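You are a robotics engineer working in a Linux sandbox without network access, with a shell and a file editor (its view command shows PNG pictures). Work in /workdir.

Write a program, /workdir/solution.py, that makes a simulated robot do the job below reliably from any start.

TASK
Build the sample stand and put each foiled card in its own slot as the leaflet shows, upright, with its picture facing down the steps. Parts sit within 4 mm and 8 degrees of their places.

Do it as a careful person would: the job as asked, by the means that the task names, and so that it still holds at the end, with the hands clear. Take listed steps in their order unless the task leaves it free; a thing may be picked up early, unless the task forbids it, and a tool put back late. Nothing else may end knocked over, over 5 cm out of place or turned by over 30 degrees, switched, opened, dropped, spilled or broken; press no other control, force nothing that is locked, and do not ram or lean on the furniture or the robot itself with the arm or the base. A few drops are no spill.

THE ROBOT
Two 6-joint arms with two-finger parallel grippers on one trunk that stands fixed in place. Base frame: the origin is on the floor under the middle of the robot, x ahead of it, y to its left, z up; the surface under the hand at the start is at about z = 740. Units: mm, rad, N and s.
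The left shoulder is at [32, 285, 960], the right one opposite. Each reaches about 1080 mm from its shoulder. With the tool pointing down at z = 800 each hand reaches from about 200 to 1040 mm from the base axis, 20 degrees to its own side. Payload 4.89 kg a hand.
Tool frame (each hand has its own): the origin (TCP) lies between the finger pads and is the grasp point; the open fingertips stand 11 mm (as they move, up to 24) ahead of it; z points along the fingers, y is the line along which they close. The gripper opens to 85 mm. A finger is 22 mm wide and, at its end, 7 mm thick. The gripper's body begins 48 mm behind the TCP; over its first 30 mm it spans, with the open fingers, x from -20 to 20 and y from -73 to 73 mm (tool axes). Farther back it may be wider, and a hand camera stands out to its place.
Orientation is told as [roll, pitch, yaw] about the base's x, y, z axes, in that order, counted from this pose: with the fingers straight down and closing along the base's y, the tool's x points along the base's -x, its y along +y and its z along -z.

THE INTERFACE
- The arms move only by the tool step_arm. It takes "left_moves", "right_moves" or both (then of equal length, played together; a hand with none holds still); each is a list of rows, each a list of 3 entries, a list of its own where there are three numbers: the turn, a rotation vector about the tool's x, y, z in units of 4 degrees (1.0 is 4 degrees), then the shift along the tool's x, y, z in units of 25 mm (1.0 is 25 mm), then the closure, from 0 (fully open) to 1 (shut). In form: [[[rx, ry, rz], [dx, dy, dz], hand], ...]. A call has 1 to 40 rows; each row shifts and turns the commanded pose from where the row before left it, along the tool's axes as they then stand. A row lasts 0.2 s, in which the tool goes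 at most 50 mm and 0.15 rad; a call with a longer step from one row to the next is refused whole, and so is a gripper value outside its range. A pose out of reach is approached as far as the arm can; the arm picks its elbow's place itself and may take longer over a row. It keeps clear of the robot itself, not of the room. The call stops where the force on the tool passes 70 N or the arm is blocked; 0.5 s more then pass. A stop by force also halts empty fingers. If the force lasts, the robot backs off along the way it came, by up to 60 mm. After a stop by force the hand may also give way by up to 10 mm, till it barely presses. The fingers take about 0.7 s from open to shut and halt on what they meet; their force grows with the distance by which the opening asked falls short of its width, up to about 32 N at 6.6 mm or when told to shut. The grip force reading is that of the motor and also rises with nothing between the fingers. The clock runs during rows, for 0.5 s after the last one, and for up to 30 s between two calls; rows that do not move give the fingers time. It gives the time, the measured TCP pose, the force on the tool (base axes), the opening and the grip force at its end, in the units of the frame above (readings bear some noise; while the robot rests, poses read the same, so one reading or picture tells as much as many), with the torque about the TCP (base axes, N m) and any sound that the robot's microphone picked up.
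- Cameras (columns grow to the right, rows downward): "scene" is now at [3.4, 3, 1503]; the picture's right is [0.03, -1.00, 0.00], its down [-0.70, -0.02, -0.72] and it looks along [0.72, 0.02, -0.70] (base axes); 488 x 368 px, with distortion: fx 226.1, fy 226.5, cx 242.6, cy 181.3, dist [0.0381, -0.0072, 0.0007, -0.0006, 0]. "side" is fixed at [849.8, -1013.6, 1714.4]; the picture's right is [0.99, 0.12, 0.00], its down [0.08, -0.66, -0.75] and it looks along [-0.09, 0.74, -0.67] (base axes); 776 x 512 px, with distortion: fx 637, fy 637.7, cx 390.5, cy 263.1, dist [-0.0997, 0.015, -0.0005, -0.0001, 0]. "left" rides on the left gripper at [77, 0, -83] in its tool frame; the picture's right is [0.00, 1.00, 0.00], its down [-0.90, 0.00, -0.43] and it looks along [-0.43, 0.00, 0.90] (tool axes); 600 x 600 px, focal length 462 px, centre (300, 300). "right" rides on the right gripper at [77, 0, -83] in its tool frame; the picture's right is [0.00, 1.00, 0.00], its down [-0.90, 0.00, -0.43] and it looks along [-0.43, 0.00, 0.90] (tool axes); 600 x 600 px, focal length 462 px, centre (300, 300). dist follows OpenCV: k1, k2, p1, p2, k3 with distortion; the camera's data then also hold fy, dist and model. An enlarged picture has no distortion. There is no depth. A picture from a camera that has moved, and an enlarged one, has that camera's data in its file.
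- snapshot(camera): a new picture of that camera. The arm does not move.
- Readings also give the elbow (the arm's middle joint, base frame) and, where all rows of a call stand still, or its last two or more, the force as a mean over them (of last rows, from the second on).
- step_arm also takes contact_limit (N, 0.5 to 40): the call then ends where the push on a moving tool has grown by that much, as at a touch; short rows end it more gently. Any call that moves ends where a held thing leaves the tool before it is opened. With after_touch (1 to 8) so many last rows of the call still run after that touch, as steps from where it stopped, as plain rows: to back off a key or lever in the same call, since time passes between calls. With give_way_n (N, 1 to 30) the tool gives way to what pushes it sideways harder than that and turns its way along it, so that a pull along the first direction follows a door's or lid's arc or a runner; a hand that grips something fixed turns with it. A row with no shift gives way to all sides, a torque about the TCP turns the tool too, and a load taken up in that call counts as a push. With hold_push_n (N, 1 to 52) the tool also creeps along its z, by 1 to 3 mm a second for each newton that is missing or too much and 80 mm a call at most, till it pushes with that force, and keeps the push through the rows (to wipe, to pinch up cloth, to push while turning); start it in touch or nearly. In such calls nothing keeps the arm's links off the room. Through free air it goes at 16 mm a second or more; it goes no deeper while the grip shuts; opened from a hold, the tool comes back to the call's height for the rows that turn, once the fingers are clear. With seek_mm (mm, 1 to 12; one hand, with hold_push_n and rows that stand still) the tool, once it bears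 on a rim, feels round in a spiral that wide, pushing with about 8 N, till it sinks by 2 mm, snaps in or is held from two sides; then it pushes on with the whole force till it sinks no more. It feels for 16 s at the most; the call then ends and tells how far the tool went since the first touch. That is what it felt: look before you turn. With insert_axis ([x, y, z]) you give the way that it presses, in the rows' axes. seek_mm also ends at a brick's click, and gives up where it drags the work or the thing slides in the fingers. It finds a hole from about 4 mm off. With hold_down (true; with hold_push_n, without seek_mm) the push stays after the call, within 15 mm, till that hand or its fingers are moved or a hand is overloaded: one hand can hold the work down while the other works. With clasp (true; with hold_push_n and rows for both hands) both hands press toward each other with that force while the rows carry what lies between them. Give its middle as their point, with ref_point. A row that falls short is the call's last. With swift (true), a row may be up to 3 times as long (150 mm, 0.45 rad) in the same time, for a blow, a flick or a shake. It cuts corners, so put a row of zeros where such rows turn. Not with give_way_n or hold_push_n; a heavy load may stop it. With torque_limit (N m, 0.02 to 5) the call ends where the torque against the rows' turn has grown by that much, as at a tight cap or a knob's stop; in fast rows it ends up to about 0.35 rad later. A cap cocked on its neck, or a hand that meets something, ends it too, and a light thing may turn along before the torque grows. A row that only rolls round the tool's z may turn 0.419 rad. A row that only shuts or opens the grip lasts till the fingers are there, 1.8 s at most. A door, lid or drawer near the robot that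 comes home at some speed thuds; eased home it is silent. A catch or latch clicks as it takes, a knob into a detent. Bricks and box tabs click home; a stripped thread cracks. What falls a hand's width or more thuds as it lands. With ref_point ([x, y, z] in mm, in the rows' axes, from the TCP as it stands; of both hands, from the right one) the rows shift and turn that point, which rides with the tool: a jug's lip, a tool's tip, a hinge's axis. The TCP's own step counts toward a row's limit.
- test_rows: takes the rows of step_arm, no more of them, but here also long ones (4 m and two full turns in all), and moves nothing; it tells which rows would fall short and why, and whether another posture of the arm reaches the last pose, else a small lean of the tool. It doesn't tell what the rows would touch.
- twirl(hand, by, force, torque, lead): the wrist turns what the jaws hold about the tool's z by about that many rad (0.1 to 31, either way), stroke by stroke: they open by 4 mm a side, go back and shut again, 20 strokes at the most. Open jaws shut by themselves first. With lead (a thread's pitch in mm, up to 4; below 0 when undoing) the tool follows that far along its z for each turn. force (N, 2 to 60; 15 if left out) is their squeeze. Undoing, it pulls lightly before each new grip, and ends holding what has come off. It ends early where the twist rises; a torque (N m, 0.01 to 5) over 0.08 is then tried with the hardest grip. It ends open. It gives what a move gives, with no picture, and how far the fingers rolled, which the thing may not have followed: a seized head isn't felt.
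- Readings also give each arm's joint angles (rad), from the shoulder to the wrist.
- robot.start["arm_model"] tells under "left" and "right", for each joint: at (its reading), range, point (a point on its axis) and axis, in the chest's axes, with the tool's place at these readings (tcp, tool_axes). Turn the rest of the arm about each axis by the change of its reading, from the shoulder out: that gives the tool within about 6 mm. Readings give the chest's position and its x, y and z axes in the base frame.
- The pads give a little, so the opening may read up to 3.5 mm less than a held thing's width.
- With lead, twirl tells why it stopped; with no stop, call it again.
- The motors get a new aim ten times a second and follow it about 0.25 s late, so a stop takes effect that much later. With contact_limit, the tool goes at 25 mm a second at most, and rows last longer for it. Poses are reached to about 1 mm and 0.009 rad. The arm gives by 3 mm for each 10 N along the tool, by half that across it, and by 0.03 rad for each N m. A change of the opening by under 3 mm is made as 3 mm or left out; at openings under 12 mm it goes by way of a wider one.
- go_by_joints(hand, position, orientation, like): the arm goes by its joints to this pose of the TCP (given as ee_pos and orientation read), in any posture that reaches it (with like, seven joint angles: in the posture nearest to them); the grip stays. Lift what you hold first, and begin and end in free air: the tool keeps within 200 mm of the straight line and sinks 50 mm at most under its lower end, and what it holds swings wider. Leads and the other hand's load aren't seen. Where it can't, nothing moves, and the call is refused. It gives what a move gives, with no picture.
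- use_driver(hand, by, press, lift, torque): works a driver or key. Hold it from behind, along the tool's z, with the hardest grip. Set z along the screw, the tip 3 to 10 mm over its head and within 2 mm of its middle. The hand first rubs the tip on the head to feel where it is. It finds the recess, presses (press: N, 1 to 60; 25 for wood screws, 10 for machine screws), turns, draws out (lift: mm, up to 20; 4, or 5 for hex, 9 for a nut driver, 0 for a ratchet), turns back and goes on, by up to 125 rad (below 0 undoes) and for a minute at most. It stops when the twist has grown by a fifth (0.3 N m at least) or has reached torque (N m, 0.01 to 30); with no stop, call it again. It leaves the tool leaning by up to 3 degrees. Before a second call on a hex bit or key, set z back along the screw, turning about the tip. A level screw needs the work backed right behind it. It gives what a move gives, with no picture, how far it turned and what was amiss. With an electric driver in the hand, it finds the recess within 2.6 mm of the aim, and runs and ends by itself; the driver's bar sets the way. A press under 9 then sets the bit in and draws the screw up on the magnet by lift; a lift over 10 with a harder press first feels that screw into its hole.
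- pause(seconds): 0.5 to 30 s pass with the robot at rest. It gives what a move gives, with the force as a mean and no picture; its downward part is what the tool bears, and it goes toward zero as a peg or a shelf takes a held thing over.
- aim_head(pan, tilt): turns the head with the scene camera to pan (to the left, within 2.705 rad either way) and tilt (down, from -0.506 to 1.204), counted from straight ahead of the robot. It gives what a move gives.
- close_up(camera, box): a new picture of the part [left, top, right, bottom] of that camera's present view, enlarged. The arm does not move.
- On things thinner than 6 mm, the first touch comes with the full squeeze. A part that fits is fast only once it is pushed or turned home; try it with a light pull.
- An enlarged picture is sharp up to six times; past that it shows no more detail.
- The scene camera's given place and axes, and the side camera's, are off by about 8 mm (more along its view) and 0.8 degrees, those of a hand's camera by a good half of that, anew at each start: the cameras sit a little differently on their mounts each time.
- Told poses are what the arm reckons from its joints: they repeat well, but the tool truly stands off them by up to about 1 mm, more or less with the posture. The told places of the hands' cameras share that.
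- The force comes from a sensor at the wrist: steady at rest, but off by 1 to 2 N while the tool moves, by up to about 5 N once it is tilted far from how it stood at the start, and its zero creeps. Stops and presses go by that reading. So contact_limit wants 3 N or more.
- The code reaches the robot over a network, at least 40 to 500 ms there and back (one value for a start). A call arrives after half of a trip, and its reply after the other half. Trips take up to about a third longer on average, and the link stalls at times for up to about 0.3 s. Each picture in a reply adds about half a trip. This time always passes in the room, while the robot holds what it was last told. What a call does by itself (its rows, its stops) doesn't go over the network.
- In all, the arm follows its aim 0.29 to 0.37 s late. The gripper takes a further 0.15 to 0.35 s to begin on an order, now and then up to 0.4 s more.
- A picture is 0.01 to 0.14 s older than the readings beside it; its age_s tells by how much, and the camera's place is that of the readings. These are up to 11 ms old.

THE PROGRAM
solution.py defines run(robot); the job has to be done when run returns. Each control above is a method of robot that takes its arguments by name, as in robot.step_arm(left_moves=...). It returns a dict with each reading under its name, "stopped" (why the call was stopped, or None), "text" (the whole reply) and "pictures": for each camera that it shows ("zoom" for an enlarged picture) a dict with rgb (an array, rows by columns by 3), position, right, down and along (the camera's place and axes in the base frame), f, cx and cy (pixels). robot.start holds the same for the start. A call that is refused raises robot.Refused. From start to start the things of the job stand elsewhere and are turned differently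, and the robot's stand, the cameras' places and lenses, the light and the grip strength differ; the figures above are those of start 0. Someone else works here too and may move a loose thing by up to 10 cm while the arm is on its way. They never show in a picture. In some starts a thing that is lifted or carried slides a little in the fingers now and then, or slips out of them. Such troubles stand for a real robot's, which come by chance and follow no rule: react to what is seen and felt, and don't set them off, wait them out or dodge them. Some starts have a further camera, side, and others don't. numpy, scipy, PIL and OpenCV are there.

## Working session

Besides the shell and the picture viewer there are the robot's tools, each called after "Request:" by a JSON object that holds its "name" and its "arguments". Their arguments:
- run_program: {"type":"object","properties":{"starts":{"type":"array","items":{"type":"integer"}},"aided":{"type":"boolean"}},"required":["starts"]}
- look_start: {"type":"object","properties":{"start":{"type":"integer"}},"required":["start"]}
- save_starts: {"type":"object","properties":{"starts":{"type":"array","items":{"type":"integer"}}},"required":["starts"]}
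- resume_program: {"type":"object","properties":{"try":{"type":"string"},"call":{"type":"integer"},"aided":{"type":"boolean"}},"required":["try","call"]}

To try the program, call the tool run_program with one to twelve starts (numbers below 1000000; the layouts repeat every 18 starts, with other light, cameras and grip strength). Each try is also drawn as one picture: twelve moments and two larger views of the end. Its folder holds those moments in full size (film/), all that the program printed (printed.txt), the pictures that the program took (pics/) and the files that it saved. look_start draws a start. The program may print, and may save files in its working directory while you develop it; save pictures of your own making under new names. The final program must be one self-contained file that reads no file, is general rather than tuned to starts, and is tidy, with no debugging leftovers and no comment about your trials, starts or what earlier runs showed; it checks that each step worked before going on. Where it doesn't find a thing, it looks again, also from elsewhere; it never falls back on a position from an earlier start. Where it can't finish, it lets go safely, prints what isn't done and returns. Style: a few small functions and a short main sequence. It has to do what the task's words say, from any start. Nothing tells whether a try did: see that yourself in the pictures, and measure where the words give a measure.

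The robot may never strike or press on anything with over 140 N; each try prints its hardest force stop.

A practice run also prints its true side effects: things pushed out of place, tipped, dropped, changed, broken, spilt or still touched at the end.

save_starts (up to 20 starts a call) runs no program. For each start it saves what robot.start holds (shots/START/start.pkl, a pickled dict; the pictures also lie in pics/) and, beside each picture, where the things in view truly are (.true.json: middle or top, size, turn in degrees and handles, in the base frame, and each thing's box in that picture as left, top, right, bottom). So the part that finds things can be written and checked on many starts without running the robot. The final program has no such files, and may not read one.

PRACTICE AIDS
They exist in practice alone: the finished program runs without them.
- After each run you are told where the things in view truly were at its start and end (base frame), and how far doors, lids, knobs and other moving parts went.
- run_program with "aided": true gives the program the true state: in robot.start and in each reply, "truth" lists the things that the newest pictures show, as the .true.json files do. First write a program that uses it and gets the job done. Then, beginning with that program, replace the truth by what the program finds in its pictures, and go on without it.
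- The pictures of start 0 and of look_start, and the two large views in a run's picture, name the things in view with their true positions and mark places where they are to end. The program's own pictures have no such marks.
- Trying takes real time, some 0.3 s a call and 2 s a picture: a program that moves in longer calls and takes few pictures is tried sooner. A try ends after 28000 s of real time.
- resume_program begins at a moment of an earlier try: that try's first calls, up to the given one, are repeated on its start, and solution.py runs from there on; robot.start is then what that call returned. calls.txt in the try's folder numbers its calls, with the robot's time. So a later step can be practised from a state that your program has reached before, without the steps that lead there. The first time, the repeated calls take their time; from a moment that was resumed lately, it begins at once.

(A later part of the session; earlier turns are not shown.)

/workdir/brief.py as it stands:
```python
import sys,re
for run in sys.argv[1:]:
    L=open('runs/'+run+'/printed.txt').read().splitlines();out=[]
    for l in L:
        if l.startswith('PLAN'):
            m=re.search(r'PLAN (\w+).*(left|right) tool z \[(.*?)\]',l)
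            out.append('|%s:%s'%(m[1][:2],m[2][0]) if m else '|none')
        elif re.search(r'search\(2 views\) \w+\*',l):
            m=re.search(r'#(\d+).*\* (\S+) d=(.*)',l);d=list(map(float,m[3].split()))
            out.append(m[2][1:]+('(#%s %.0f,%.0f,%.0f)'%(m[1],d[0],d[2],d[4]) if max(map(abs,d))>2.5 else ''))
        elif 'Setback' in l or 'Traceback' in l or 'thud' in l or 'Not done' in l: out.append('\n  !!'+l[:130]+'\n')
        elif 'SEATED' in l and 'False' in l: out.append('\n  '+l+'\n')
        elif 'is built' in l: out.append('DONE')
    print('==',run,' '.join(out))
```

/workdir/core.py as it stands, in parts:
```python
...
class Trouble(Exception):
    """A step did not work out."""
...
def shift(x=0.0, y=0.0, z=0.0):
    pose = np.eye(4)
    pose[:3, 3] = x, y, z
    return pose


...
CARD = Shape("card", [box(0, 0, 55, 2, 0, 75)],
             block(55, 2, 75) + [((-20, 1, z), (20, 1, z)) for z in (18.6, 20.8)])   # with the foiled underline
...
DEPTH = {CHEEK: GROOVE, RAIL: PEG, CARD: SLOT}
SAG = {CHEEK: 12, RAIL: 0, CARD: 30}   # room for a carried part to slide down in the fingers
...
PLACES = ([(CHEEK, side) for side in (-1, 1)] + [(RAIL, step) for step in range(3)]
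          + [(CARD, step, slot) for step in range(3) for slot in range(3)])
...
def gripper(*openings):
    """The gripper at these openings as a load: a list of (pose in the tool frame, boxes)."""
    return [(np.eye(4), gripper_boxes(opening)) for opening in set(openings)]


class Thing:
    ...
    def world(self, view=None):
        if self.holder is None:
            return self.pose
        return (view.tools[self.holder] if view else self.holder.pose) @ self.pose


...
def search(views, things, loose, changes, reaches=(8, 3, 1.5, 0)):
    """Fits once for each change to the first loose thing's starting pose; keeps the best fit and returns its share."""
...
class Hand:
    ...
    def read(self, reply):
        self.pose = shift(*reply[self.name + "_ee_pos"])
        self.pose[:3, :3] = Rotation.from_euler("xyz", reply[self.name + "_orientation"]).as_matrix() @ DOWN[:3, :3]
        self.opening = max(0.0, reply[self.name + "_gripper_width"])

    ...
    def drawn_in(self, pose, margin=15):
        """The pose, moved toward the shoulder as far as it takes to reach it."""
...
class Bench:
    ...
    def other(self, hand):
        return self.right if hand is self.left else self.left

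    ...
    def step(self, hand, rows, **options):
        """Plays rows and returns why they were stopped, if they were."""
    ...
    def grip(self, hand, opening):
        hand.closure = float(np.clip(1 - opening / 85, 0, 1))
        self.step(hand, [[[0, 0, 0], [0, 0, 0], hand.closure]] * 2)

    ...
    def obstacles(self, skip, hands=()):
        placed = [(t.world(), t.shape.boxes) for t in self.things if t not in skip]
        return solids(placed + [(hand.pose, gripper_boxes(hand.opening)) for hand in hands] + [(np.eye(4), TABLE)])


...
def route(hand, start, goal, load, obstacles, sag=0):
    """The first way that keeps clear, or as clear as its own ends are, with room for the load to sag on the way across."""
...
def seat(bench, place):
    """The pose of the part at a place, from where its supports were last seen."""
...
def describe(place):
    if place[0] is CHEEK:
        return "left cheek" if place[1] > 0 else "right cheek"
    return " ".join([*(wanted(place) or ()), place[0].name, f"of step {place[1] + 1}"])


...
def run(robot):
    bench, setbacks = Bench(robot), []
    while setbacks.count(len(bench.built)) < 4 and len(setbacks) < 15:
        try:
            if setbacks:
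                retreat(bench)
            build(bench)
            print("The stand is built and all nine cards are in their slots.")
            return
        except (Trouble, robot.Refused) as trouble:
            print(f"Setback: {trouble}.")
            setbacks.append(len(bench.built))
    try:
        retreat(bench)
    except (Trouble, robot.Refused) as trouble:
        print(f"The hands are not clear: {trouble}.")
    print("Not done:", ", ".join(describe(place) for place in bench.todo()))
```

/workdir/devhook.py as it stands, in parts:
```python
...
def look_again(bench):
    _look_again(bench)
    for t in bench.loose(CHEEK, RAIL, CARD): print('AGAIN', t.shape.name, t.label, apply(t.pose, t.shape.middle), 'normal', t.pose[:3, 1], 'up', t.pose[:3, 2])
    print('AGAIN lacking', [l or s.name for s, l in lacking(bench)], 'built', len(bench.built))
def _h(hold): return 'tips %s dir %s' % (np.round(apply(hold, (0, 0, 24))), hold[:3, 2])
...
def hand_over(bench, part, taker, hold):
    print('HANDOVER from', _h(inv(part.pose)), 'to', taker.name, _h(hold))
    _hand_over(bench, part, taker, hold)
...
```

```bash
cd /workdir; grep -E "^PLAN|Setback|AGAIN card|SLID|HANDOVER|thud" runs/038_start4007/printed.txt | cut -c1-190
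cat > exp_sweep.py <<'E'

# ---- deliberate drops (practice only)
_DROP = {}
_insert = insert
def insert(bench, hand, part, place):
    if not _DROP:
        s = bench.robot.start; rng = np.random.default_rng(int(abs(s['left_ee_pos'][0] * 13 + s['right_ee_pos'][1] * 7)))
        pool = [p for p in PLACES if p[0] in _KINDS]
        _DROP.update(rng=rng, places=[pool[i] for i in rng.choice(len(pool), _COUNT, replace=False)])
    if place not in _DROP['places']: return _insert(bench, hand, part, place)
    _DROP['places'].remove(place); rng = _DROP['rng']
    def above(height): return shift(z=DEPTH[part.shape] + height) @ seat(bench, place) @ inv(part.pose)
    back, sag = above(0)[:2, 0], SAG[part.shape]
    goal = hand.drawn_in(shift(*40 * back / norm(back)) @ above(40 + sag / 2), 5)
    load = gripper(hand.opening) + [(part.pose, part.shape.boxes)]
    rows = hand.rows(route(hand, hand.pose, goal, load, bench.obstacles([part], [bench.other(hand)]), sag), 40)
    k = int(rng.integers(2, max(4, min(len(rows) - 1, 11))))
    hand.closure = 1 - max(hand.opening + 6, 13) / 85
    rows = (rows + [[[0, 0, 0], [0, 0, 0], 1]] * 3)[:k + 3]
    for r in rows[k:]: r[2] = hand.closure
    bench.step(hand, rows)
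    print('DROP', describe(place), 'row', k, 'at', part.world()[:3, 3] - bench.board.pose[:3, 3], 'call', len(_cur[0].log) - 1)
    bench.grip(hand, 0)
    raise Trouble('practice drop')
_KINDS, _COUNT = (CARD,), 2
E
cat >> brief.py <<'E'
E
cat > dropsum.py <<'E'
import sys,re,glob,numpy as np
for pat in sys.argv[1:]:
  for d in sorted(glob.glob(f'runs/{pat}*')):
    L=open(d+'/printed.txt').read().splitlines();print('==',d[5:]);last={};B=np.zeros(3)
    for l in L:
        if l.startswith('SURVEY board'): B=np.array(re.search(r'\[(.*?)\]',l)[1].split(),float)
        m=re.match(r'AGAIN (\w+) (.*?) \[(.*?)\] normal \[(.*?)\] up \[(.*?)\]',l)
        if m:
            p,n,u=(np.array(m[i].split(),float) for i in (3,4,5));p=p-B
            if m[1]=='card' and u[2]>0.98 and n[0]<-0.98 and abs(p[2]-50)<4: continue
            if m[1]!='card' and u[2]>0.99 and p[2]<(25 if m[1]=='rail' else 62): continue
            key=m[2] if m[1]=='card' else m[1]
            if key in last and np.linalg.norm(last[key]-p)<3: continue
            last[key]=p;print('   seen',re.sub(r"[(')]",'',key),p.round().astype(int),'n',n.round(1),'up',u.round(1))
        elif l.startswith('DROP'): print('  ',l[:100])
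        elif l.startswith('AGAIN lacking') and '[]' not in l: print('   ',l[6:])
        elif l.startswith('SLID True'): print('   slid')
        elif 'SCOOP' in l: print('   scoop')
        elif l.startswith('HANDOVER'): print('   handover')
        elif l.startswith('Setback') and 'practice' not in l: print('   !!',l[9:110])
        elif 'Traceback' in l or 'Not done' in l or 'is built' in l or 'not clear' in l: print('  ',l[:110])
E
cat core.py devhook.py exp_sweep.py > solution.py
```

```text
AGAIN card ('black', 'wreath') [ 661.66 -197.28  759.85] normal [ 0.34  0.01 -0.94] up [-0.94 -0.   -0.34]
SLID True [ 661.66 -197.28  759.85] [-109.81   -0.46   90.2 ] -> [ 713.36 -204.74  759.7 ] [-109.93   -0.63 -179.96] up [-0.   -0.94 -0.34]
AGAIN card ('black', 'wreath') [ 692.43 -208.34  765.2 ] normal [ 0.01  0.01 -1.  ] up [-0.61 -0.79 -0.01]
SLID True [ 692.43 -208.34  765.2 ] [-90.79   0.4  142.15] -> [ 688.74 -239.62  765.31] [-90.91  -0.06  90.21] up [-1.   -0.   -0.02]
AGAIN card ('black', 'wreath') [ 694.76 -217.43  764.79] normal [ 0.02  0.   -1.  ] up [-0.81 -0.59 -0.02]
SLID True [ 694.76 -217.43  764.79] [-90.87   0.58 126.32] -> [ 689.43 -239.56  764.79] [-91.21   0.47  89.75] up [-1.    0.   -0.02]
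AGAIN card ('black', 'wreath') [ 695.77 -229.01  764.83] normal [ 0.01  0.01 -1.  ] up [-0.96 -0.29 -0.01]
PLAN card ('black', 'wreath') SCOOP right tool z [ 0.87  0.26 -0.42] x [ 0.29 -0.96 -0.01] tips [ 0.  0. 51.] dir [ 0.  0. -1.] spare 432 [ 672.62 -236.13  802.3 ]
HANDOVER from tips [ 0.  0. 51.] dir [ 0.  0. -1.] to left tips [-0.  0. 28.] dir [-0.87  0.   -0.5 ]
HANDOVER from tips [-1.  0. 27.] dir [-0.87  0.   -0.5 ] to right tips [ 0.  0. 58.] dir [ 0.  0. -1.]
```

Request:
{"name": "run_program", "arguments": {"starts": [4012,4013,4014,4015,4016,4017,4018,4019]}}

```text
start 4012: the program ran to its end; ended at 1023 s after 460 calls; force stops 0; side effects: none; picture: runs/039_start4012/film.png
truly, at the start (base frame, mm): stepped cheek middle [720.0, 305.0, 798.0], turned -90.0 degrees; stepped cheek middle [886.0, 305.0, 798.0], turned -90.0 degrees; card rail middle [803.0, 240.0, 761.0], turned 0.0 degrees; flower sample middle [753.0, -333.0, 789.0], turned -90.0 degrees; star sample middle [853.0, -247.0, 789.0], turned -90.0 degrees; wreath sample middle [703.0, -247.0, 789.0], turned -90.0 degrees; card rail middle [803.0, 185.0, 761.0], turned 0.0 degrees; star sample middle [803.0, -333.0, 789.0], turned -90.0 degrees; wreath sample middle [903.0, -247.0, 789.0], turned -90.0 degrees; flower sample middle [703.0, -333.0, 789.0], turned -90.0 degrees; card rail middle [803.0, 130.0, 761.0], turned 0.0 degrees; wreath sample middle [803.0, -247.0, 789.0], turned -90.0 degrees; flower sample middle [753.0, -247.0, 789.0], turned -90.0 degrees; star sample middle [853.0, -333.0, 789.0], turned -90.0 degrees; stand plinth middle [813.0, -45.0, 761.0], turned -90.0 degrees
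truly, at the end (base frame, mm): stepped cheek middle [813.0, -150.0, 806.0], turned -90.0 degrees; stepped cheek middle [813.0, 60.0, 806.0], turned -90.0 degrees; card rail middle [770.0, -45.0, 799.0], turned 90.0 degrees; flower sample middle [768.0, 19.0, 833.0], turned -90.0 degrees; star sample middle [794.0, -56.0, 797.0], turned 0.0 degrees; wreath sample middle [770.0, -109.0, 833.0], turned -90.0 degrees; card rail middle [813.0, -45.0, 825.0], turned -90.0 degrees; star sample middle [820.0, -168.0, 778.0], turned -90.0 degrees; wreath sample middle [811.0, -45.0, 859.0], turned -90.0 degrees; flower sample middle [811.0, -109.0, 859.0], turned -90.0 degrees; card rail middle [858.0, -44.0, 851.0], turned 90.0 degrees; wreath sample middle [855.0, 20.0, 885.0], turned -90.0 degrees; flower sample middle [858.0, -44.0, 885.0], turned -90.0 degrees; star sample middle [860.0, -108.0, 885.0], turned -90.0 degrees; folded blue t-shirt middle [824.0, 475.0, 771.0], turned -89.0 degrees; folded blue t-shirt middle [823.0, 467.0, 750.0], turned -91.0 degrees
68.24  778.17] normal [ 0.   -0.91  0.42] up [ 1.  0. -0.]
AGAIN lacking [] built 12
SLID False [793.37 -55.43 797.64] [  90.42   72.38 -179.61] -> [793.37 -55.43 797.64] [  90.42   72.38 -179.61] up [ 0.  1. -0.]
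SLID False [ 819.59 -168.24  778.17] [ 90.21 -65.46  89.86] -> [ 819.59 -168.24  778.17] [ 90.21 -65.46  89.86] up [ 1.  0. -0.]
Setback: the blue star card of step 1 is not in sight or out of reach.
Not done: blue star card of step 1, black star card of step 2



                                                                                                                                                                                                                                                                                                                                                                                                                                                                                                                                                                                                                                                                                                                                                                                                                                                                                                                                                                                                                                                                                                                                                                                                                                                                                                                                                                                                                                                                                                                                                                                                                                                                                                                                                                                                                                                                                                                                                                                                                                                                                
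cpu 234.7 calls 461

start 4013: the program ran to its end; ended at 1256 s after 534 calls; force stops 0; side effects: none; picture: runs/039_start4013/film.png
truly, at the start (base frame, mm): stepped cheek middle [720.0, 305.0, 798.0], turned -90.0 degrees; stepped cheek middle [886.0, 305.0, 798.0], turned -90.0 degrees; card rail middle [789.0, 228.0, 761.0], turned -1.0 degrees; flower sample middle [753.0, -333.0, 789.0], turned -90.0 degrees; star sample middle [853.0, -247.0, 789.0], turned -90.0 degrees; wreath sample middle [703.0, -247.0, 789.0], turned -90.0 degrees; card rail middle [803.0, 185.0, 761.0], turned 0.0 degrees; star sample middle [803.0, -333.0, 789.0], turned -90.0 degrees; wreath sample middle [903.0, -247.0, 789.0], turned -90.0 degrees; flower sample middle [703.0, -333.0, 789.0], turned -90.0 degrees; card rail middle [742.0, 137.0, 761.0], turned -173.0 degrees; wreath sample middle [803.0, -247.0, 789.0], turned -90.0 degrees; flower sample middle [753.0, -247.0, 789.0], turned -90.0 degrees; star sample middle [853.0, -333.0, 789.0], turned -90.0 degrees; work board middle [803.0, -25.0, 752.0], turned -90.0 degrees; stand plinth middle [813.0, -45.0, 761.0], turned -90.0 degrees
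truly, at the end (base frame, mm): stepped cheek middle [813.0, -150.0, 806.0], turned -90.0 degrees; stepped cheek middle [813.0, 60.0, 806.0], turned -90.0 degrees; card rail middle [857.0, -45.0, 851.0], turned -90.0 degrees; flower sample middle [766.0, 18.0, 833.0], turned -90.0 degrees; star sample middle [766.0, -46.0, 833.0], turned -90.0 degrees; wreath sample middle [766.0, -110.0, 833.0], turned -90.0 degrees; card rail middle [813.0, -45.0, 825.0], turned -90.0 degrees; star sample middle [848.0, -255.0, 765.0], turned -90.0 degrees; wreath sample middle [813.0, -45.0, 859.0], turned -90.0 degrees; flower sample middle [810.0, -108.0, 859.0], turned -90.0 degrees; card rail middle [769.0, -46.0, 799.0], turned 90.0 degrees; wreath sample middle [857.0, 19.0, 885.0], turned -90.0 degrees; flower sample middle [859.0, -45.0, 885.0], turned -90.0 degrees; star sample middle [855.0, -108.0, 885.0], turned -90.0 degrees; folded blue t-shirt middle [824.0, 475.0, 771.0], turned -89.0 degrees; folded blue t-shirt middle [823.0, 466.0, 750.0], turned -91.0 degrees
9  885.79]
   #534 fit(10 views) card 0.84 d=-0.32 -0.76 -0.03 0.05 0.08 -0.55
   #534 fit(10 views) 
AGAIN card ('black', 'star') [1045.48 -378.85  792.34] normal [ 0.91 -0.21 -0.35] up [-0.21 -0.98  0.04]
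AGAIN lacking [] built 13
SLID False [1045.48 -378.85  792.34] [-83.73  69.66 173.56] -> [1045.48 -378.85  792.34] [-83.73  69.66 173.56] up [-0.21 -0.98  0.04]
Setback: the black star card of step 2 is not in sight or out of reach.
Not done: black star card of step 2



                                                                                                                                                                                                                                                                                                                                                                                                                                                                                                                                                                                                                                                                                                                                                                                                                                                                                                                                                                                                                                                                                                                                                                                                                                                                                                                                                                                                                                                                                                                                                                                                                                                                                                                                                                                                                                                                                                                                                                                                                                                                                
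cpu 276.9 calls 535

start 4014: the program ran to its end; ended at 1491 s after 647 calls; force stops 0; side effects: none; picture: runs/039_start4014/film.png
truly, at the start (base frame, mm): stepped cheek middle [720.0, 305.0, 798.0], turned -90.0 degrees; stepped cheek middle [886.0, 305.0, 798.0], turned -90.0 degrees; card rail middle [803.0, 240.0, 761.0], turned 0.0 degrees; flower sample middle [753.0, -333.0, 789.0], turned -90.0 degrees; star sample middle [853.0, -247.0, 789.0], turned -90.0 degrees; wreath sample middle [703.0, -247.0, 789.0], turned -90.0 degrees; card rail middle [680.0, -39.0, 761.0], turned -86.0 degrees; star sample middle [803.0, -333.0, 789.0], turned -90.0 degrees; wreath sample middle [903.0, -247.0, 789.0], turned -90.0 degrees; flower sample middle [703.0, -333.0, 789.0], turned -90.0 degrees; card rail middle [803.0, 130.0, 761.0], turned 0.0 degrees; wreath sample middle [803.0, -247.0, 789.0], turned -90.0 degrees; flower sample middle [753.0, -247.0, 789.0], turned -90.0 degrees; star sample middle [853.0, -333.0, 789.0], turned -90.0 degrees; stand plinth middle [813.0, -45.0, 761.0], turned -90.0 degrees
truly, at the end (base frame, mm): stepped cheek middle [814.0, -151.0, 806.0], turned -90.0 degrees; stepped cheek middle [813.0, 60.0, 806.0], turned -90.0 degrees; card rail middle [814.0, -45.0, 825.0], turned -90.0 degrees; flower sample middle [770.0, 18.0, 833.0], turned -90.0 degrees; star sample middle [770.0, -46.0, 833.0], turned -90.0 degrees; wreath sample middle [770.0, -110.0, 833.0], turned -90.0 degrees; card rail middle [770.0, -46.0, 799.0], turned -90.0 degrees; star sample middle [814.0, 19.0, 859.0], turned -90.0 degrees; wreath sample middle [815.0, -45.0, 859.0], turned -90.0 degrees; flower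 sample middle [815.0, -108.0, 859.0], turned -90.0 degrees; card rail middle [858.0, -45.0, 851.0], turned -90.0 degrees; wreath sample middle [858.0, 19.0, 885.0], turned -90.0 degrees; flower sample middle [858.0, -45.0, 885.0], turned -90.0 degrees; star sample middle [858.0, -108.0, 885.0], turned -90.0 degrees; folded blue t-shirt middle [824.0, 475.0, 771.0], turned -89.0 degrees; folded blue t-shirt middle [823.0, 466.0, 750.0], turned -91.0 degrees
 SEATED blue flower card of step 2 True 0.56 mm 2.27 deg [ 814.77 -109.02  860.56]
   SEATED black flower card of step 3 True 0.29 mm 0.20 deg [857.7  -45.35 886.72]
   SEATED cream star card of step 3 True 0.71 mm 1.08 deg [ 857.85 -108.96  887.21]
   SEATED black wreath card of step 1 True 0.56 mm 0.31 deg [ 769.77 -110.57  835.31]
   SEATED blue wreath card of step 3 True 0.63 mm 1.02 deg [857.83  18.92 886.16]
The stand is built and all nine cards are in their slots.



                                                                                                                                                                                                                                                                                                                                                                                                                                                                                                                                                                                                                                                                                                                                                                                                                                                                                                                                                                                                                                                                                                                                                                                                                                                                                                                                                                                                                                                                                                                   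                                                                                                                                                                                                                                                                                                                                                                                                                                                                                                                                                             
cpu 314.1 calls 648

start 4015: the program ran to its end; ended at 2006 s after 737 calls; force stops 0; side effects: none; picture: runs/039_start4015/film.png
truly, at the start (base frame, mm): stepped cheek middle [720.0, 355.0, 798.0], turned -90.0 degrees; stepped cheek middle [886.0, 355.0, 798.0], turned -90.0 degrees; card rail middle [803.0, 290.0, 761.0], turned 0.0 degrees; flower sample middle [753.0, -283.0, 789.0], turned -90.0 degrees; star sample middle [853.0, -197.0, 789.0], turned -90.0 degrees; wreath sample middle [703.0, -197.0, 789.0], turned -90.0 degrees; card rail middle [803.0, 235.0, 761.0], turned 0.0 degrees; star sample middle [803.0, -283.0, 789.0], turned -90.0 degrees; wreath sample middle [903.0, -197.0, 789.0], turned -90.0 degrees; flower sample middle [703.0, -283.0, 789.0], turned -90.0 degrees; card rail middle [676.0, 45.0, 761.0], turned 80.0 degrees; wreath sample middle [803.0, -197.0, 789.0], turned -90.0 degrees; flower sample middle [753.0, -197.0, 789.0], turned -90.0 degrees; star sample middle [853.0, -283.0, 789.0], turned -90.0 degrees; work board middle [803.0, 25.0, 752.0], turned -90.0 degrees; stand plinth middle [813.0, 5.0, 761.0], turned -90.0 degrees
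truly, at the end (base frame, mm): stepped cheek middle [813.0, -101.0, 806.0], turned -90.0 degrees; stepped cheek middle [813.0, 109.0, 806.0], turned -90.0 degrees; card rail middle [814.0, 4.0, 825.0], turned 90.0 degrees; flower sample middle [771.0, 68.0, 833.0], turned -90.0 degrees; star sample middle [771.0, 4.0, 833.0], turned -90.0 degrees; wreath sample middle [769.0, -60.0, 833.0], turned -90.0 degrees; card rail middle [857.0, 4.0, 851.0], turned -90.0 degrees; star sample middle [814.0, 68.0, 859.0], turned -90.0 degrees; wreath sample middle [811.0, 3.0, 859.0], turned -90.0 degrees; flower sample middle [814.0, -60.0, 859.0], turned -90.0 degrees; card rail middle [769.0, 4.0, 799.0], turned 90.0 degrees; wreath sample middle [857.0, 68.0, 885.0], turned -90.0 degrees; flower sample middle [856.0, 5.0, 885.0], turned -90.0 degrees; star sample middle [859.0, -60.0, 885.0], turned -90.0 degrees; folded blue t-shirt middle [824.0, 525.0, 771.0], turned -89.0 degrees; folded blue t-shirt middle [823.0, 516.0, 750.0], turned -91.0 degrees
58.84]
   SEATED blue flower card of step 2 True 0.75 mm 2.31 deg [813.12 -60.03 860.34]
   SEATED blue wreath card of step 3 True 0.67 mm 2.66 deg [856.78  68.76 885.7 ]
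   SEATED black flower card of step 3 True 0.87 mm 0.63 deg [856.84   5.09 885.64]
   SEATED cream star card of step 3 True 0.83 mm 1.36 deg [857.15 -59.61 886.85]
   SEATED cream wreath card of step 2 True 2.01 mm 1.76 deg [811.62   3.76 860.03]
The stand is built and all nine cards are in their slots.



                                                                                                                                                                                                                                                                                                                                                                                                                                                                                                                                                                                                                                                                                                                                                                                                                                                                                                                                                                                                                                                                                                                                                                                                                                                                                                                                                                                                                                                                                                                                                                                                                                                                                                                                                                                                                                                                                                                                                                                                                                                                                
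cpu 588.2 calls 738

start 4016: the program ran to its end; ended at 1821 s after 733 calls; force stops 0; side effects: none; picture: runs/039_start4016/film.png
truly, at the start (base frame, mm): stepped cheek middle [770.0, 305.0, 798.0], turned -90.0 degrees; stepped cheek middle [936.0, 305.0, 798.0], turned -90.0 degrees; card rail middle [853.0, 240.0, 761.0], turned 0.0 degrees; flower sample middle [803.0, -333.0, 789.0], turned -90.0 degrees; star sample middle [903.0, -247.0, 789.0], turned -90.0 degrees; wreath sample middle [753.0, -247.0, 789.0], turned -90.0 degrees; card rail middle [804.0, 183.0, 761.0], turned -2.0 degrees; star sample middle [853.0, -333.0, 789.0], turned -90.0 degrees; wreath sample middle [953.0, -247.0, 789.0], turned -90.0 degrees; flower sample middle [753.0, -333.0, 789.0], turned -90.0 degrees; card rail middle [853.0, 130.0, 761.0], turned 0.0 degrees; wreath sample middle [853.0, -247.0, 789.0], turned -90.0 degrees; flower sample middle [803.0, -247.0, 789.0], turned -90.0 degrees; star sample middle [903.0, -333.0, 789.0], turned -90.0 degrees
truly, at the end (base frame, mm): stepped cheek middle [863.0, -150.0, 806.0], turned -90.0 degrees; stepped cheek middle [863.0, 60.0, 806.0], turned -90.0 degrees; card rail middle [863.0, -45.0, 825.0], turned -90.0 degrees; flower sample middle [817.0, 18.0, 833.0], turned -90.0 degrees; star sample middle [821.0, -46.0, 833.0], turned -90.0 degrees; wreath sample middle [819.0, -110.0, 833.0], turned -90.0 degrees; card rail middle [819.0, -46.0, 799.0], turned -90.0 degrees; star sample middle [862.0, 18.0, 859.0], turned -90.0 degrees; wreath sample middle [863.0, -45.0, 859.0], turned -90.0 degrees; flower sample middle [863.0, -109.0, 859.0], turned -90.0 degrees; card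 rail middle [907.0, -45.0, 851.0], turned 90.0 degrees; wreath sample middle [905.0, 18.0, 885.0], turned -90.0 degrees; flower sample middle [752.0, -294.0, 765.0], turned 99.0 degrees; star sample middle [907.0, -109.0, 885.0], turned -90.0 degrees; folded blue t-shirt middle [874.0, 475.0, 771.0], turned -89.0 degrees; folded blue t-shirt middle [873.0, 466.0, 750.0], turned -91.0 degrees
ath card of step 3 True 2.65 mm 2.19 deg [904.52  17.59 883.51]
   SEATED cream star card of step 3 True 1.58 mm 0.36 deg [ 905.48 -109.4   884.03]
   #733 fit(10 views) card 0.95 d=-0.04 0.25 -0.16 0.14 0.01 0.26
   #733 fit(10 views) 
AGAIN card ('black', 'flower') [ 752.13 -294.25  764.4 ] normal [-0. -0.  1.] up [-0.99 -0.16 -0.01]
AGAIN lacking [] built 13
Setback: the black flower card of step 3 is not in sight or out of reach.
Not done: black flower card of step 3



                                                                                                                                                                                                                                                                                                                                                                                                                                                                                                                                                                                                                                                                                                                                                                                                                                                                                                                                                                                                                                                                                                                                                                                                                                                                                                                                                                                                                                                                                                                                                                                     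                                                                                                                                                                                                                                                                                                                                                                                                                                                                                           
cpu 393.1 calls 734

start 4017: the program ran to its end; ended at 1425 s after 587 calls; force stops 0; side effects: none; picture: runs/039_start4017/film.png
truly, at the start (base frame, mm): stepped cheek middle [720.0, 305.0, 798.0], turned -90.0 degrees; stepped cheek middle [886.0, 305.0, 798.0], turned -90.0 degrees; card rail middle [803.0, 240.0, 761.0], turned 0.0 degrees; flower sample middle [753.0, -333.0, 789.0], turned -90.0 degrees; star sample middle [853.0, -247.0, 789.0], turned -90.0 degrees; wreath sample middle [703.0, -247.0, 789.0], turned -90.0 degrees; card rail middle [803.0, 185.0, 761.0], turned 0.0 degrees; star sample middle [803.0, -333.0, 789.0], turned -90.0 degrees; wreath sample middle [903.0, -247.0, 789.0], turned -90.0 degrees; flower sample middle [703.0, -333.0, 789.0], turned -90.0 degrees; card rail middle [657.0, 28.0, 761.0], turned -78.0 degrees; wreath sample middle [803.0, -247.0, 789.0], turned -90.0 degrees; flower sample middle [753.0, -247.0, 789.0], turned -90.0 degrees; star sample middle [853.0, -333.0, 789.0], turned -90.0 degrees; stand plinth middle [813.0, -45.0, 761.0], turned -90.0 degrees; folded blue t-shirt middle [824.0, 475.0, 771.0], turned -89.0 degrees
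truly, at the end (base frame, mm): stepped cheek middle [813.0, -150.0, 806.0], turned -90.0 degrees; stepped cheek middle [813.0, 60.0, 806.0], turned -90.0 degrees; card rail middle [857.0, -45.0, 851.0], turned -90.0 degrees; flower sample middle [769.0, 19.0, 833.0], turned -90.0 degrees; star sample middle [772.0, -45.0, 833.0], turned -90.0 degrees; wreath sample middle [767.0, -110.0, 833.0], turned -90.0 degrees; card rail middle [813.0, -45.0, 825.0], turned -90.0 degrees; star sample middle [813.0, 19.0, 859.0], turned -90.0 degrees; wreath sample middle [811.0, -45.0, 859.0], turned -90.0 degrees; flower sample middle [813.0, -108.0, 859.0], turned -90.0 degrees; card rail middle [769.0, -45.0, 799.0], turned -90.0 degrees; wreath sample middle [859.0, 18.0, 885.0], turned -90.0 degrees; flower sample middle [858.0, -45.0, 885.0], turned -90.0 degrees; star sample middle [858.0, -109.0, 885.0], turned -90.0 degrees; folded blue t-shirt middle [824.0, 475.0, 771.0], turned -89.0 degrees; folded blue t-shirt middle [823.0, 467.0, 750.0], turned -91.0 degrees

   SEATED cream wreath card of step 2 True 5.30 mm 1.97 deg [809.65 -45.69 861.6 ]
   SEATED blue flower card of step 2 True 1.62 mm 2.25 deg [ 812.96 -109.18  860.55]
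   SEATED blue wreath card of step 3 True 3.82 mm 2.89 deg [861.61  17.9  886.18]
   SEATED black flower card of step 3 True 1.95 mm 0.58 deg [859.73 -45.38 885.43]
   SEATED cream star card of step 3 True 1.26 mm 0.48 deg [ 857.11 -109.68  886.34]
The stand is built and all nine cards are in their slots.



                                                                                                                                                                                                                                                                                                                                                                                                                                                                                                                                                                                                                                                                                                                                                                                                                                                                                                                                                                                                                                                                                                                                                                                                                                                                                                                                                                                                                                                                                                                                                                                                                                                                                                                                                                                                                                                                                                                                                                                                                                                                                
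cpu 332.3 calls 588

start 4018: the program ran to its end; ended at 2166 s after 799 calls; force stops 0; side effects: none; picture: runs/039_start4018/film.png
truly, at the start (base frame, mm): stepped cheek middle [720.0, 405.0, 798.0], turned -90.0 degrees; stepped cheek middle [886.0, 405.0, 798.0], turned -90.0 degrees; card rail middle [803.0, 340.0, 761.0], turned 0.0 degrees; flower sample middle [753.0, -233.0, 789.0], turned -90.0 degrees; star sample middle [853.0, -147.0, 789.0], turned -90.0 degrees; wreath sample middle [703.0, -147.0, 789.0], turned -90.0 degrees; card rail middle [803.0, 285.0, 761.0], turned 0.0 degrees; star sample middle [803.0, -233.0, 789.0], turned -90.0 degrees; wreath sample middle [903.0, -147.0, 789.0], turned -90.0 degrees; flower sample middle [703.0, -233.0, 789.0], turned -90.0 degrees; card rail middle [803.0, 230.0, 761.0], turned 0.0 degrees; wreath sample middle [803.0, -147.0, 789.0], turned -90.0 degrees; flower sample middle [753.0, -147.0, 789.0], turned -90.0 degrees; star sample middle [853.0, -233.0, 789.0], turned -90.0 degrees; folded blue t-shirt middle [824.0, 575.0, 771.0], turned -89.0 degrees; folded blue t-shirt middle [823.0, 567.0, 750.0], turned -91.0 degrees
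truly, at the end (base frame, mm): stepped cheek middle [813.0, -50.0, 806.0], turned -90.0 degrees; stepped cheek middle [813.0, 160.0, 806.0], turned -90.0 degrees; card rail middle [769.0, 54.0, 799.0], turned 90.0 degrees; flower sample middle [767.0, 118.0, 833.0], turned -90.0 degrees; star sample middle [729.0, -227.0, 765.0], turned 165.0 degrees; wreath sample middle [772.0, -10.0, 833.0], turned -90.0 degrees; card rail middle [813.0, 54.0, 825.0], turned 90.0 degrees; star sample middle [813.0, 118.0, 859.0], turned -90.0 degrees; wreath sample middle [812.0, 54.0, 859.0], turned -90.0 degrees; flower sample middle [810.0, -9.0, 859.0], turned -90.0 degrees; card rail middle [857.0, 55.0, 851.0], turned -90.0 degrees; wreath sample middle [857.0, 120.0, 885.0], turned -90.0 degrees; flower sample middle [858.0, 55.0, 885.0], turned -90.0 degrees; star sample middle [857.0, -9.0, 885.0], turned -90.0 degrees; folded blue t-shirt middle [824.0, 575.0, 771.0], turned -89.0 degrees; folded blue t-shirt middle [823.0, 567.0, 750.0], turned -91.0 degrees
 cream wreath card of step 2 True 2.54 mm 1.92 deg [811.51  54.1  861.73]
   SEATED blue flower card of step 2 True 4.29 mm 2.83 deg [808.28  -9.23 859.17]
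   #799 fit(10 views) card 0.89 d=-0.09 0.32 -0.00 0.19 0.06 -0.09
   #799 fit(10 views) 
AGAIN card ('blue', 'star') [ 728.82 -227.37  765.55] normal [-0.  0.  1.] up [-0.26 -0.97  0.  ]
AGAIN lacking [] built 13
Setback: the blue star card of step 1 is not in sight or out of reach.
Not done: blue star card of step 1



                                                                                                                                                                                                                                                                                                                                                                                                                                                                                                                                                                                                                                                                                                                                                                                                                                                                                                                                                                                                                                                                                                                                                                                                                                                                                                                                                                                                                                                                                                                                                                                                                                                                                                                                                                                                                                                                                                                                                                                                                                                                                
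cpu 599.6 calls 800

start 4019: the program ran to its end; ended at 868 s after 418 calls; force stops 0; side effects: none; picture: runs/039_start4019/film.png
truly, at the start (base frame, mm): stepped cheek middle [720.0, 305.0, 798.0], turned -90.0 degrees; stepped cheek middle [886.0, 305.0, 798.0], turned -90.0 degrees; card rail middle [908.0, 264.0, 761.0], turned 174.0 degrees; flower sample middle [753.0, -333.0, 789.0], turned -90.0 degrees; star sample middle [853.0, -247.0, 789.0], turned -90.0 degrees; wreath sample middle [703.0, -247.0, 789.0], turned -90.0 degrees; card rail middle [803.0, 185.0, 761.0], turned 0.0 degrees; star sample middle [803.0, -333.0, 789.0], turned -90.0 degrees; wreath sample middle [903.0, -247.0, 789.0], turned -90.0 degrees; flower sample middle [703.0, -333.0, 789.0], turned -90.0 degrees; card rail middle [803.0, 130.0, 761.0], turned 0.0 degrees; wreath sample middle [803.0, -247.0, 789.0], turned -90.0 degrees; flower sample middle [753.0, -247.0, 789.0], turned -90.0 degrees; star sample middle [853.0, -333.0, 789.0], turned -90.0 degrees
truly, at the end (base frame, mm): stepped cheek middle [813.0, -150.0, 806.0], turned -90.0 degrees; stepped cheek middle [813.0, 60.0, 806.0], turned -90.0 degrees; card rail middle [857.0, -45.0, 851.0], turned 90.0 degrees; flower sample middle [769.0, 19.0, 833.0], turned -89.0 degrees; star sample middle [769.0, -46.0, 833.0], turned -89.0 degrees; wreath sample middle [769.0, -110.0, 833.0], turned -89.0 degrees; card rail middle [769.0, -46.0, 799.0], turned 90.0 degrees; star sample middle [815.0, 19.0, 859.0], turned -90.0 degrees; wreath sample middle [814.0, -44.0, 859.0], turned -90.0 degrees; flower sample middle [813.0, -108.0, 859.0], turned -90.0 degrees; card rail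 middle [813.0, -45.0, 825.0], turned 90.0 degrees; wreath sample middle [859.0, 18.0, 885.0], turned -90.0 degrees; flower sample middle [857.0, -45.0, 885.0], turned -90.0 degrees; star sample middle [859.0, -110.0, 885.0], turned -90.0 degrees; folded blue t-shirt middle [824.0, 475.0, 771.0], turned -89.0 degrees; folded blue t-shirt middle [823.0, 467.0, 750.0], turned -91.0 degrees

   SEATED cream wreath card of step 2 True 2.38 mm 0.46 deg [814.95 -44.59 860.69]
   SEATED blue flower card of step 2 True 1.35 mm 1.85 deg [ 811.32 -108.39  861.06]
   SEATED blue wreath card of step 3 True 1.82 mm 0.19 deg [857.8   18.45 886.78]
   SEATED black flower card of step 3 True 0.43 mm 0.30 deg [856.15 -44.9  887.09]
   SEATED cream star card of step 3 True 1.99 mm 0.26 deg [ 857.71 -109.44  888.49]
The stand is built and all nine cards are in their slots.



                                                                                                                                                                                                                                                                                                                                                                                                                                                                                                                                                                                                                                                                                                                                                                                                                                                                                                                                                                                                                                                                                                                                                                                                                                                                                                                                                                                                                                                                                                                                                                                          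                                                                                                                                                                                                                                                                                                                                                                                                                                                                                      
cpu 247.2 calls 419
```

```bash
cd /workdir; python3 dropsum.py 039_ | uniq -c | cut -c4-150
```

```text
   1 == 039_start4012
   1    DROP blue star card of step 1 row 8 at [-34.93 -61.2  124.3 ] call 166
   1    seen blue, star [-10 -31  59] n [-1.   0.   0.3] up [0. 1. 0.]
   1    DROP black star card of step 2 row 9 at [  6.29 -51.61 151.44] call 218
   1    seen black, star [  31 -106  115] n [-0.5  0.   0.9] up [ 0.9 -0.   0.5]
   1    slid
   1    seen black, star [   4 -121   99] n [-0.2  0.   1. ] up [ 1.  -0.1  0.2]
   1    slid
   1    seen blue, star [ -7 -31  58] n [-1.  -0.   0.3] up [-0.  1.  0.]
   1    seen black, star [  17 -143   39] n [ 0.  -0.9  0.4] up [ 1.  0. -0.]
   2    !! the blue star card of step 1 is not in sight or out of reach.
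   1    seen blue, flower [  7 -84 121] n [-1. -0. -0.] up [-0.  0.  1.]
   1    !! the blue star card of step 1 is not in sight or out of reach.
   1    seen blue, star [-10 -30  59] n [-1.   0.   0.3] up [ 0.  1. -0.]
   1    !! the blue star card of step 1 is not in sight or out of reach.
   1    Not done: blue star card of step 1, black star card of step 2
   1 == 039_start4013
   1    !! the rail is not where it was.
   1    !! the left hand was stopped: stopped in row 6 (left hand): the held thing left the tool; the commanded 
   1    !! the black wreath card of step 1 does not show the right side.
   1    seen black, wreath [-34 -86  94] n [-1.  0. -0.] up [-0.  0.  1.]
   1    DROP black star card of step 2 row 5 at [   4.18 -166.92  151.18] call 300
   1    seen black, star [ 243 -354   54] n [ 0.9 -0.2 -0.3] up [-0.2 -1.   0. ]
   1    DROP blue flower card of step 2 row 7 at [  -3.79 -147.64  150.48] call 352
   1    seen blue, flower [ -11 -161   56] n [-0.9 -0.3  0.4] up [0.2 0.5 0.8]
   4    !! the black star card of step 2 is not in sight or out of reach.
   1    Not done: black star card of step 2
   1 == 039_start4014
   1    !! the rail is not where it was.
   1    DROP black wreath card of step 1 row 6 at [ -34.47 -124.51  124.63] call 234
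   1    seen black, wreath [-123 -120   14] n [ 0. -0. -1.] up [-1.  0. -0.]
   1    DROP blue wreath card of step 3 row 4 at [  40.5  -221.88  176.47] call 354
   1    seen blue, wreath [  64 -223   26] n [-0. -0.  1.] up [ 1. -0.  0.]
   1    slid
   1    seen black, wreath [-135 -120   14] n [ 0. -0. -1.] up [-1.  0. -0.]
   1    scoop
   3    handover
   1    slid
   1    seen blue, wreath [  30 -246   26] n [-0. -0.  1.] up [ 0.8 -0.5  0. ]
   1    slid
   1    seen blue, wreath [ -70 -307   26] n [-0.  0.  1.] up [-0.2 -1.   0. ]
   1    slid
   1    seen blue, wreath [ -80 -300   26] n [-0.  0.  1.] up [-0.4 -0.9  0. ]
   1    slid
   1    seen blue, wreath [-109 -277   27] n [0. 0. 1.] up [-0.9 -0.4  0. ]
   1    scoop
   2    handover
   1    The stand is built and all nine cards are in their slots.
   1 == 039_start4015
   1    !! the rail is not in the grip.
   1    DROP cream wreath card of step 2 row 2 at [  49.27 -222.05  151.06] call 269
   1    seen cream, wreath [  62 -222   27] n [-0.  0. -1.] up [-1. -0.  0.]
   1    DROP blue wreath card of step 3 row 9 at [  54.64 -109.32  176.6 ] call 321
   1    seen blue, wreath [  54 -196   55] n [-1.  0. -0.] up [-0. -1.  0.]
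   1    handover
   1    slid
   1    seen cream, wreath [  47 -223   28] n [-0.  0. -1.] up [-1. -0.  0.]
   1    slid
   1    seen cream, wreath [  36 -223   28] n [-0.  0. -1.] up [-1. -0.  0.]
   5    slid
   1    seen cream, wreath [ -38 -249   28] n [-0.  0. -1.] up [-1. -0.  0.]
   1    slid
   1    seen cream, wreath [ -65 -255   28] n [-0. -0. -1.] up [-1. -0.  0.]
   1    slid
   1    seen cream, wreath [ -91 -262   27] n [ 0.  0. -1.] up [-1.  0. -0.]
   1    slid
   1    seen cream, wreath [ -99 -264   27] n [ 0.  0. -1.] up [-1.  0. -0.]
   1    scoop
   2    handover
   1    The stand is built and all nine cards are in their slots.
   1 == 039_start4016
   1    !! the right hand was stopped: stopped in row 4 (right hand): the held thing left the tool; the commande
   1    DROP black flower card of step 3 row 9 at [  55.29 -107.04  175.5 ] call 335
   1    seen black, flower [  87 -201   26] n [ 0. -0.  1.] up [-0. -1. -0.]
   1    DROP cream star card of step 3 row 7 at [  52.42 -151.7   177.03] call 365
   1    seen cream, star [  10 -215   27] n [-0.  0. -1.] up [-1. -0.  0.]
   1    slid
   1    seen black, flower [  87 -205   26] n [ 0. -0.  1.] up [-0.1 -1.  -0. ]
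   1    slid
   1    seen black, flower [  90 -219   26] n [ 0. -0.  1.] up [-0.2 -1.  -0. ]
   1    slid
   1    seen cream, star [ -61 -251   28] n [-0.  0. -1.] up [-1.  0.  0.]
   1    slid
   1    seen cream, star [ -87 -258   27] n [-0.  0. -1.] up [-1.  0.  0.]
   1    slid
   1    seen cream, star [ -99 -262   27] n [ 0.  0. -1.] up [-1.  0. -0.]
   1    slid
   1    seen cream, star [-105 -264   27] n [ 0.  0. -1.] up [-1.  0. -0.]
   1    scoop
   2    handover
   1    slid
   1    seen black, flower [  38 -233   26] n [ 0. -0.  1.] up [-0.5 -0.9 -0. ]
   1    slid
   1    seen black, flower [ -40 -263   26] n [ 0. -0.  1.] up [-0.7 -0.7 -0. ]
   1    slid
   1    seen black, flower [ -84 -270   26] n [-0. -0.  1.] up [-0.9 -0.4 -0. ]
   1    slid
   1    seen black, flower [-101 -268   26] n [-0. -0.  1.] up [-1.  -0.2 -0. ]
   4    !! the black flower card of step 3 is not in sight or out of reach.
   1    Not done: black flower card of step 3
   1 == 039_start4017
   1    !! the left hand was stopped: stopped in row 6 (left hand): the held thing left the tool; the commanded 
   1    DROP black flower card of step 3 row 5 at [  53.95 -198.4   175.47] call 347
   1    seen black, flower [  53 -222   26] n [0. 0. 1.] up [ 1. -0. -0.]
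   1    DROP cream star card of step 3 row 2 at [  49.99 -283.85  176.75] call 377
   1    seen cream, star [  11 -309   28] n [-0. -0. -1.] up [-1. -0.  0.]
   1    slid
   1    seen black, flower [-118 -308   26] n [ 0. -0.  1.] up [-0.3 -1.  -0. ]
   1    seen cream, star [  10 -318   28] n [-0. -0. -1.] up [-1.  -0.2  0. ]
   1    scoop
   1    handover
   1    slid
   1    seen cream, star [ -62 -281   28] n [-0.  0. -1.] up [-1. -0.  0.]
   1    slid
   1    seen cream, star [ -78 -275   28] n [-0.  0. -1.] up [-1. -0.  0.]
   1    slid
   1    seen cream, star [ -92 -270   28] n [ 0.  0. -1.] up [-1. -0. -0.]
   1    slid
   1    seen cream, star [ -99 -268   27] n [ 0.  0. -1.] up [-1.  0. -0.]
   1    scoop
   1    The stand is built and all nine cards are in their slots.
   1 == 039_start4018
   1    !! the right hand was stopped: stopped in row 5 (right hand): the held thing left the tool; the commande
   1    seen blue, star [  77 -222   50] n [-0.7  0.   0.7] up [0.7 0.  0.7]
   1     lacking [('cream', 'wreath')] built 6
   1    DROP blue flower card of step 2 row 10 at [  10.55 -125.69  149.79] call 240
   1    seen blue, flower [ -86 -169   24] n [-0.   0.2  1. ] up [-0.7  0.7 -0.2]
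   1     lacking [('cream', 'wreath')] built 8
   1    DROP blue wreath card of step 3 row 7 at [ 28.74 -56.   175.57] call 270
   1    seen blue, wreath [  19 -106  132] n [-1.  0.  0.] up [0. 0. 1.]
   1     lacking [('cream', 'wreath')] built 8
   1    slid
   1    seen blue, star [  76 -231   50] n [-0.7  0.   0.7] up [0.7 0.  0.7]
   1     lacking [('cream', 'wreath')] built 11
   1    slid
   1    seen blue, star [  75 -220   52] n [-0.7 -0.   0.7] up [0.7 0.  0.7]
   1     lacking [('cream', 'wreath')] built 11
   1    slid
   1    seen blue, star [  76 -213   50] n [-0.7 -0.   0.7] up [0.7 0.  0.7]
   1     lacking [('cream', 'wreath')] built 11
   1    slid
   1    seen blue, star [  67 -221   56] n [-0.9  0.   0.5] up [0.5 0.  0.9]
   1    seen cream, wreath [ 100 -222   48] n [ 1. -0. -0.] up [0. 0. 1.]
   1    handover
   1    !! the cream wreath card of step 2 does not show the right side.
   1    seen cream, wreath [ 10 -21 121] n [ 1.  0. -0.] up [0. 0. 1.]
   1    seen blue, star [  86 -221   26] n [-0. -0.  1.] up [1. 0. 0.]
   1    slid
   1    seen blue, flower [ -68 -235   26] n [ 0. -0.  1.] up [-0.1  1.   0. ]
   1    slid
   1    seen blue, flower [ -87 -241   26] n [ 0. -0.  1.] up [-0.5  0.9  0. ]
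   1    slid
   1    seen blue, flower [-102 -246   26] n [ 0. -0.  1.] up [-0.8  0.6  0. ]
   1    slid
   1    seen blue, flower [-106 -251   26] n [ 0. -0.  1.] up [-0.9  0.4  0. ]
   1    scoop
   2    handover
   1    slid
   1    seen blue, star [   5 -270   26] n [ 0. -0.  1.] up [ 0.6 -0.8 -0. ]
   1    slid
   1    seen blue, star [ -74 -302   26] n [-0.  0.  1.] up [-0.3 -1.   0. ]
   4    !! the blue star card of step 1 is not in sight or out of reach.
   1    Not done: blue star card of step 1
   1 == 039_start4019
   1    DROP black star card of step 2 row 5 at [   4.59 -164.83  149.85] call 216
   1    seen black, star [   3 -209   62] n [-1.  0.  0.] up [0. 0. 1.]
   1    DROP cream wreath card of step 2 row 8 at [  11.42 -105.47  149.72] call 269
   1    seen cream, wreath [  10 -192   53] n [-1. -0.  0.] up [ 0. -1. -0.]
   1    handover
   1    The stand is built and all nine cards are in their slots.
```

```bash
cd /workdir && python3 -c "
import json,glob
f=glob.glob('shots/0/**/*scene.true.json',recursive=True)[0];d=json.load(open(f));print(type(d), (d if isinstance(d,list) else list(d.items()))[3 if isinstance(d,list) else 0])" | cut -c1-500; grep -l "cage\|shove" core_v*.py runs/0{26,27,28,29,30,31,32}*/solution.py 2>/dev/null | head -3; grep -h "^SLID\|^AGAIN card" runs/02[789]*/printed.txt | cut -c1-150 | head -14
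```

```text
<class 'dict'> ('time_s', 0.0)
runs/031_start2021/solution.py
runs/032_start2018/solution.py
AGAIN card ('blue', 'star') [ 695.87 -244.83  766.5 ] normal [0.01 0.   1.  ] up [-0.98 -0.18  0.01]
AGAIN card ('cream', 'wreath') [815.44   4.95 861.01] normal [-1.   -0.01  0.03] up [ 0.03 -0.    1.  ]
AGAIN card ('cream', 'star') [ 853.3  -383.13  789.27] normal [-1. -0. -0.] up [-0.  0.  1.]
AGAIN card ('blue', 'flower') [ 775.16 -300.11  834.75] normal [-0.2  -0.01  0.98] up [0.98 0.04 0.2 ]
AGAIN card ('black', 'flower') [ 750.42 -297.01  782.98] normal [-1.    0.01 -0.07] up [-0.07 -0.    1.  ]
SLID True [ 775.16 -300.11  834.75] [78.33  0.01 92.57] -> [ 689.09 -339.84  834.75] [ 78.31   0.03 -90.01] up [-0.98  0.    0.2 ]
AGAIN card ('blue', 'flower') [ 736.77 -308.61  802.03] normal [-0.81  0.01  0.58] up [ 0.54 -0.36  0.76]
AGAIN card ('blue', 'wreath') [ 799.23 -297.    789.17] normal [-1.   -0.   -0.09] up [-0.09  0.    1.  ]
AGAIN card ('black', 'flower') [ 753.31 -297.17  790.19] normal [ 1.   -0.04 -0.09] up [0.09 0.01 1.  ]
AGAIN card ('cream', 'wreath') [ 821.34 -283.62  794.39] normal [-0.79 -0.   -0.61] up [-0.61 -0.    0.79]
SLID True [ 736.77 -308.61  802.03] [ 37.4  -16.65  77.07] -> [ 689.08 -339.83  802.03] [ 37.42 -16.63  20.53] up [ 0.   -0.65  0.76]
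AGAIN card ('blue', 'wreath') [ 798.88 -297.02  789.18] normal [-1.   -0.   -0.07] up [-0.07  0.    1.  ]
AGAIN card ('cream', 'wreath') [ 821.4  -283.95  794.77] normal [-0.79 -0.   -0.61] up [-0.61 -0.    0.79]
AGAIN card ('blue', 'flower') [ 729.02 -302.83  794.08] normal [-0.69 -0.1   0.72] up [ 0.72 -0.13  0.68]
```

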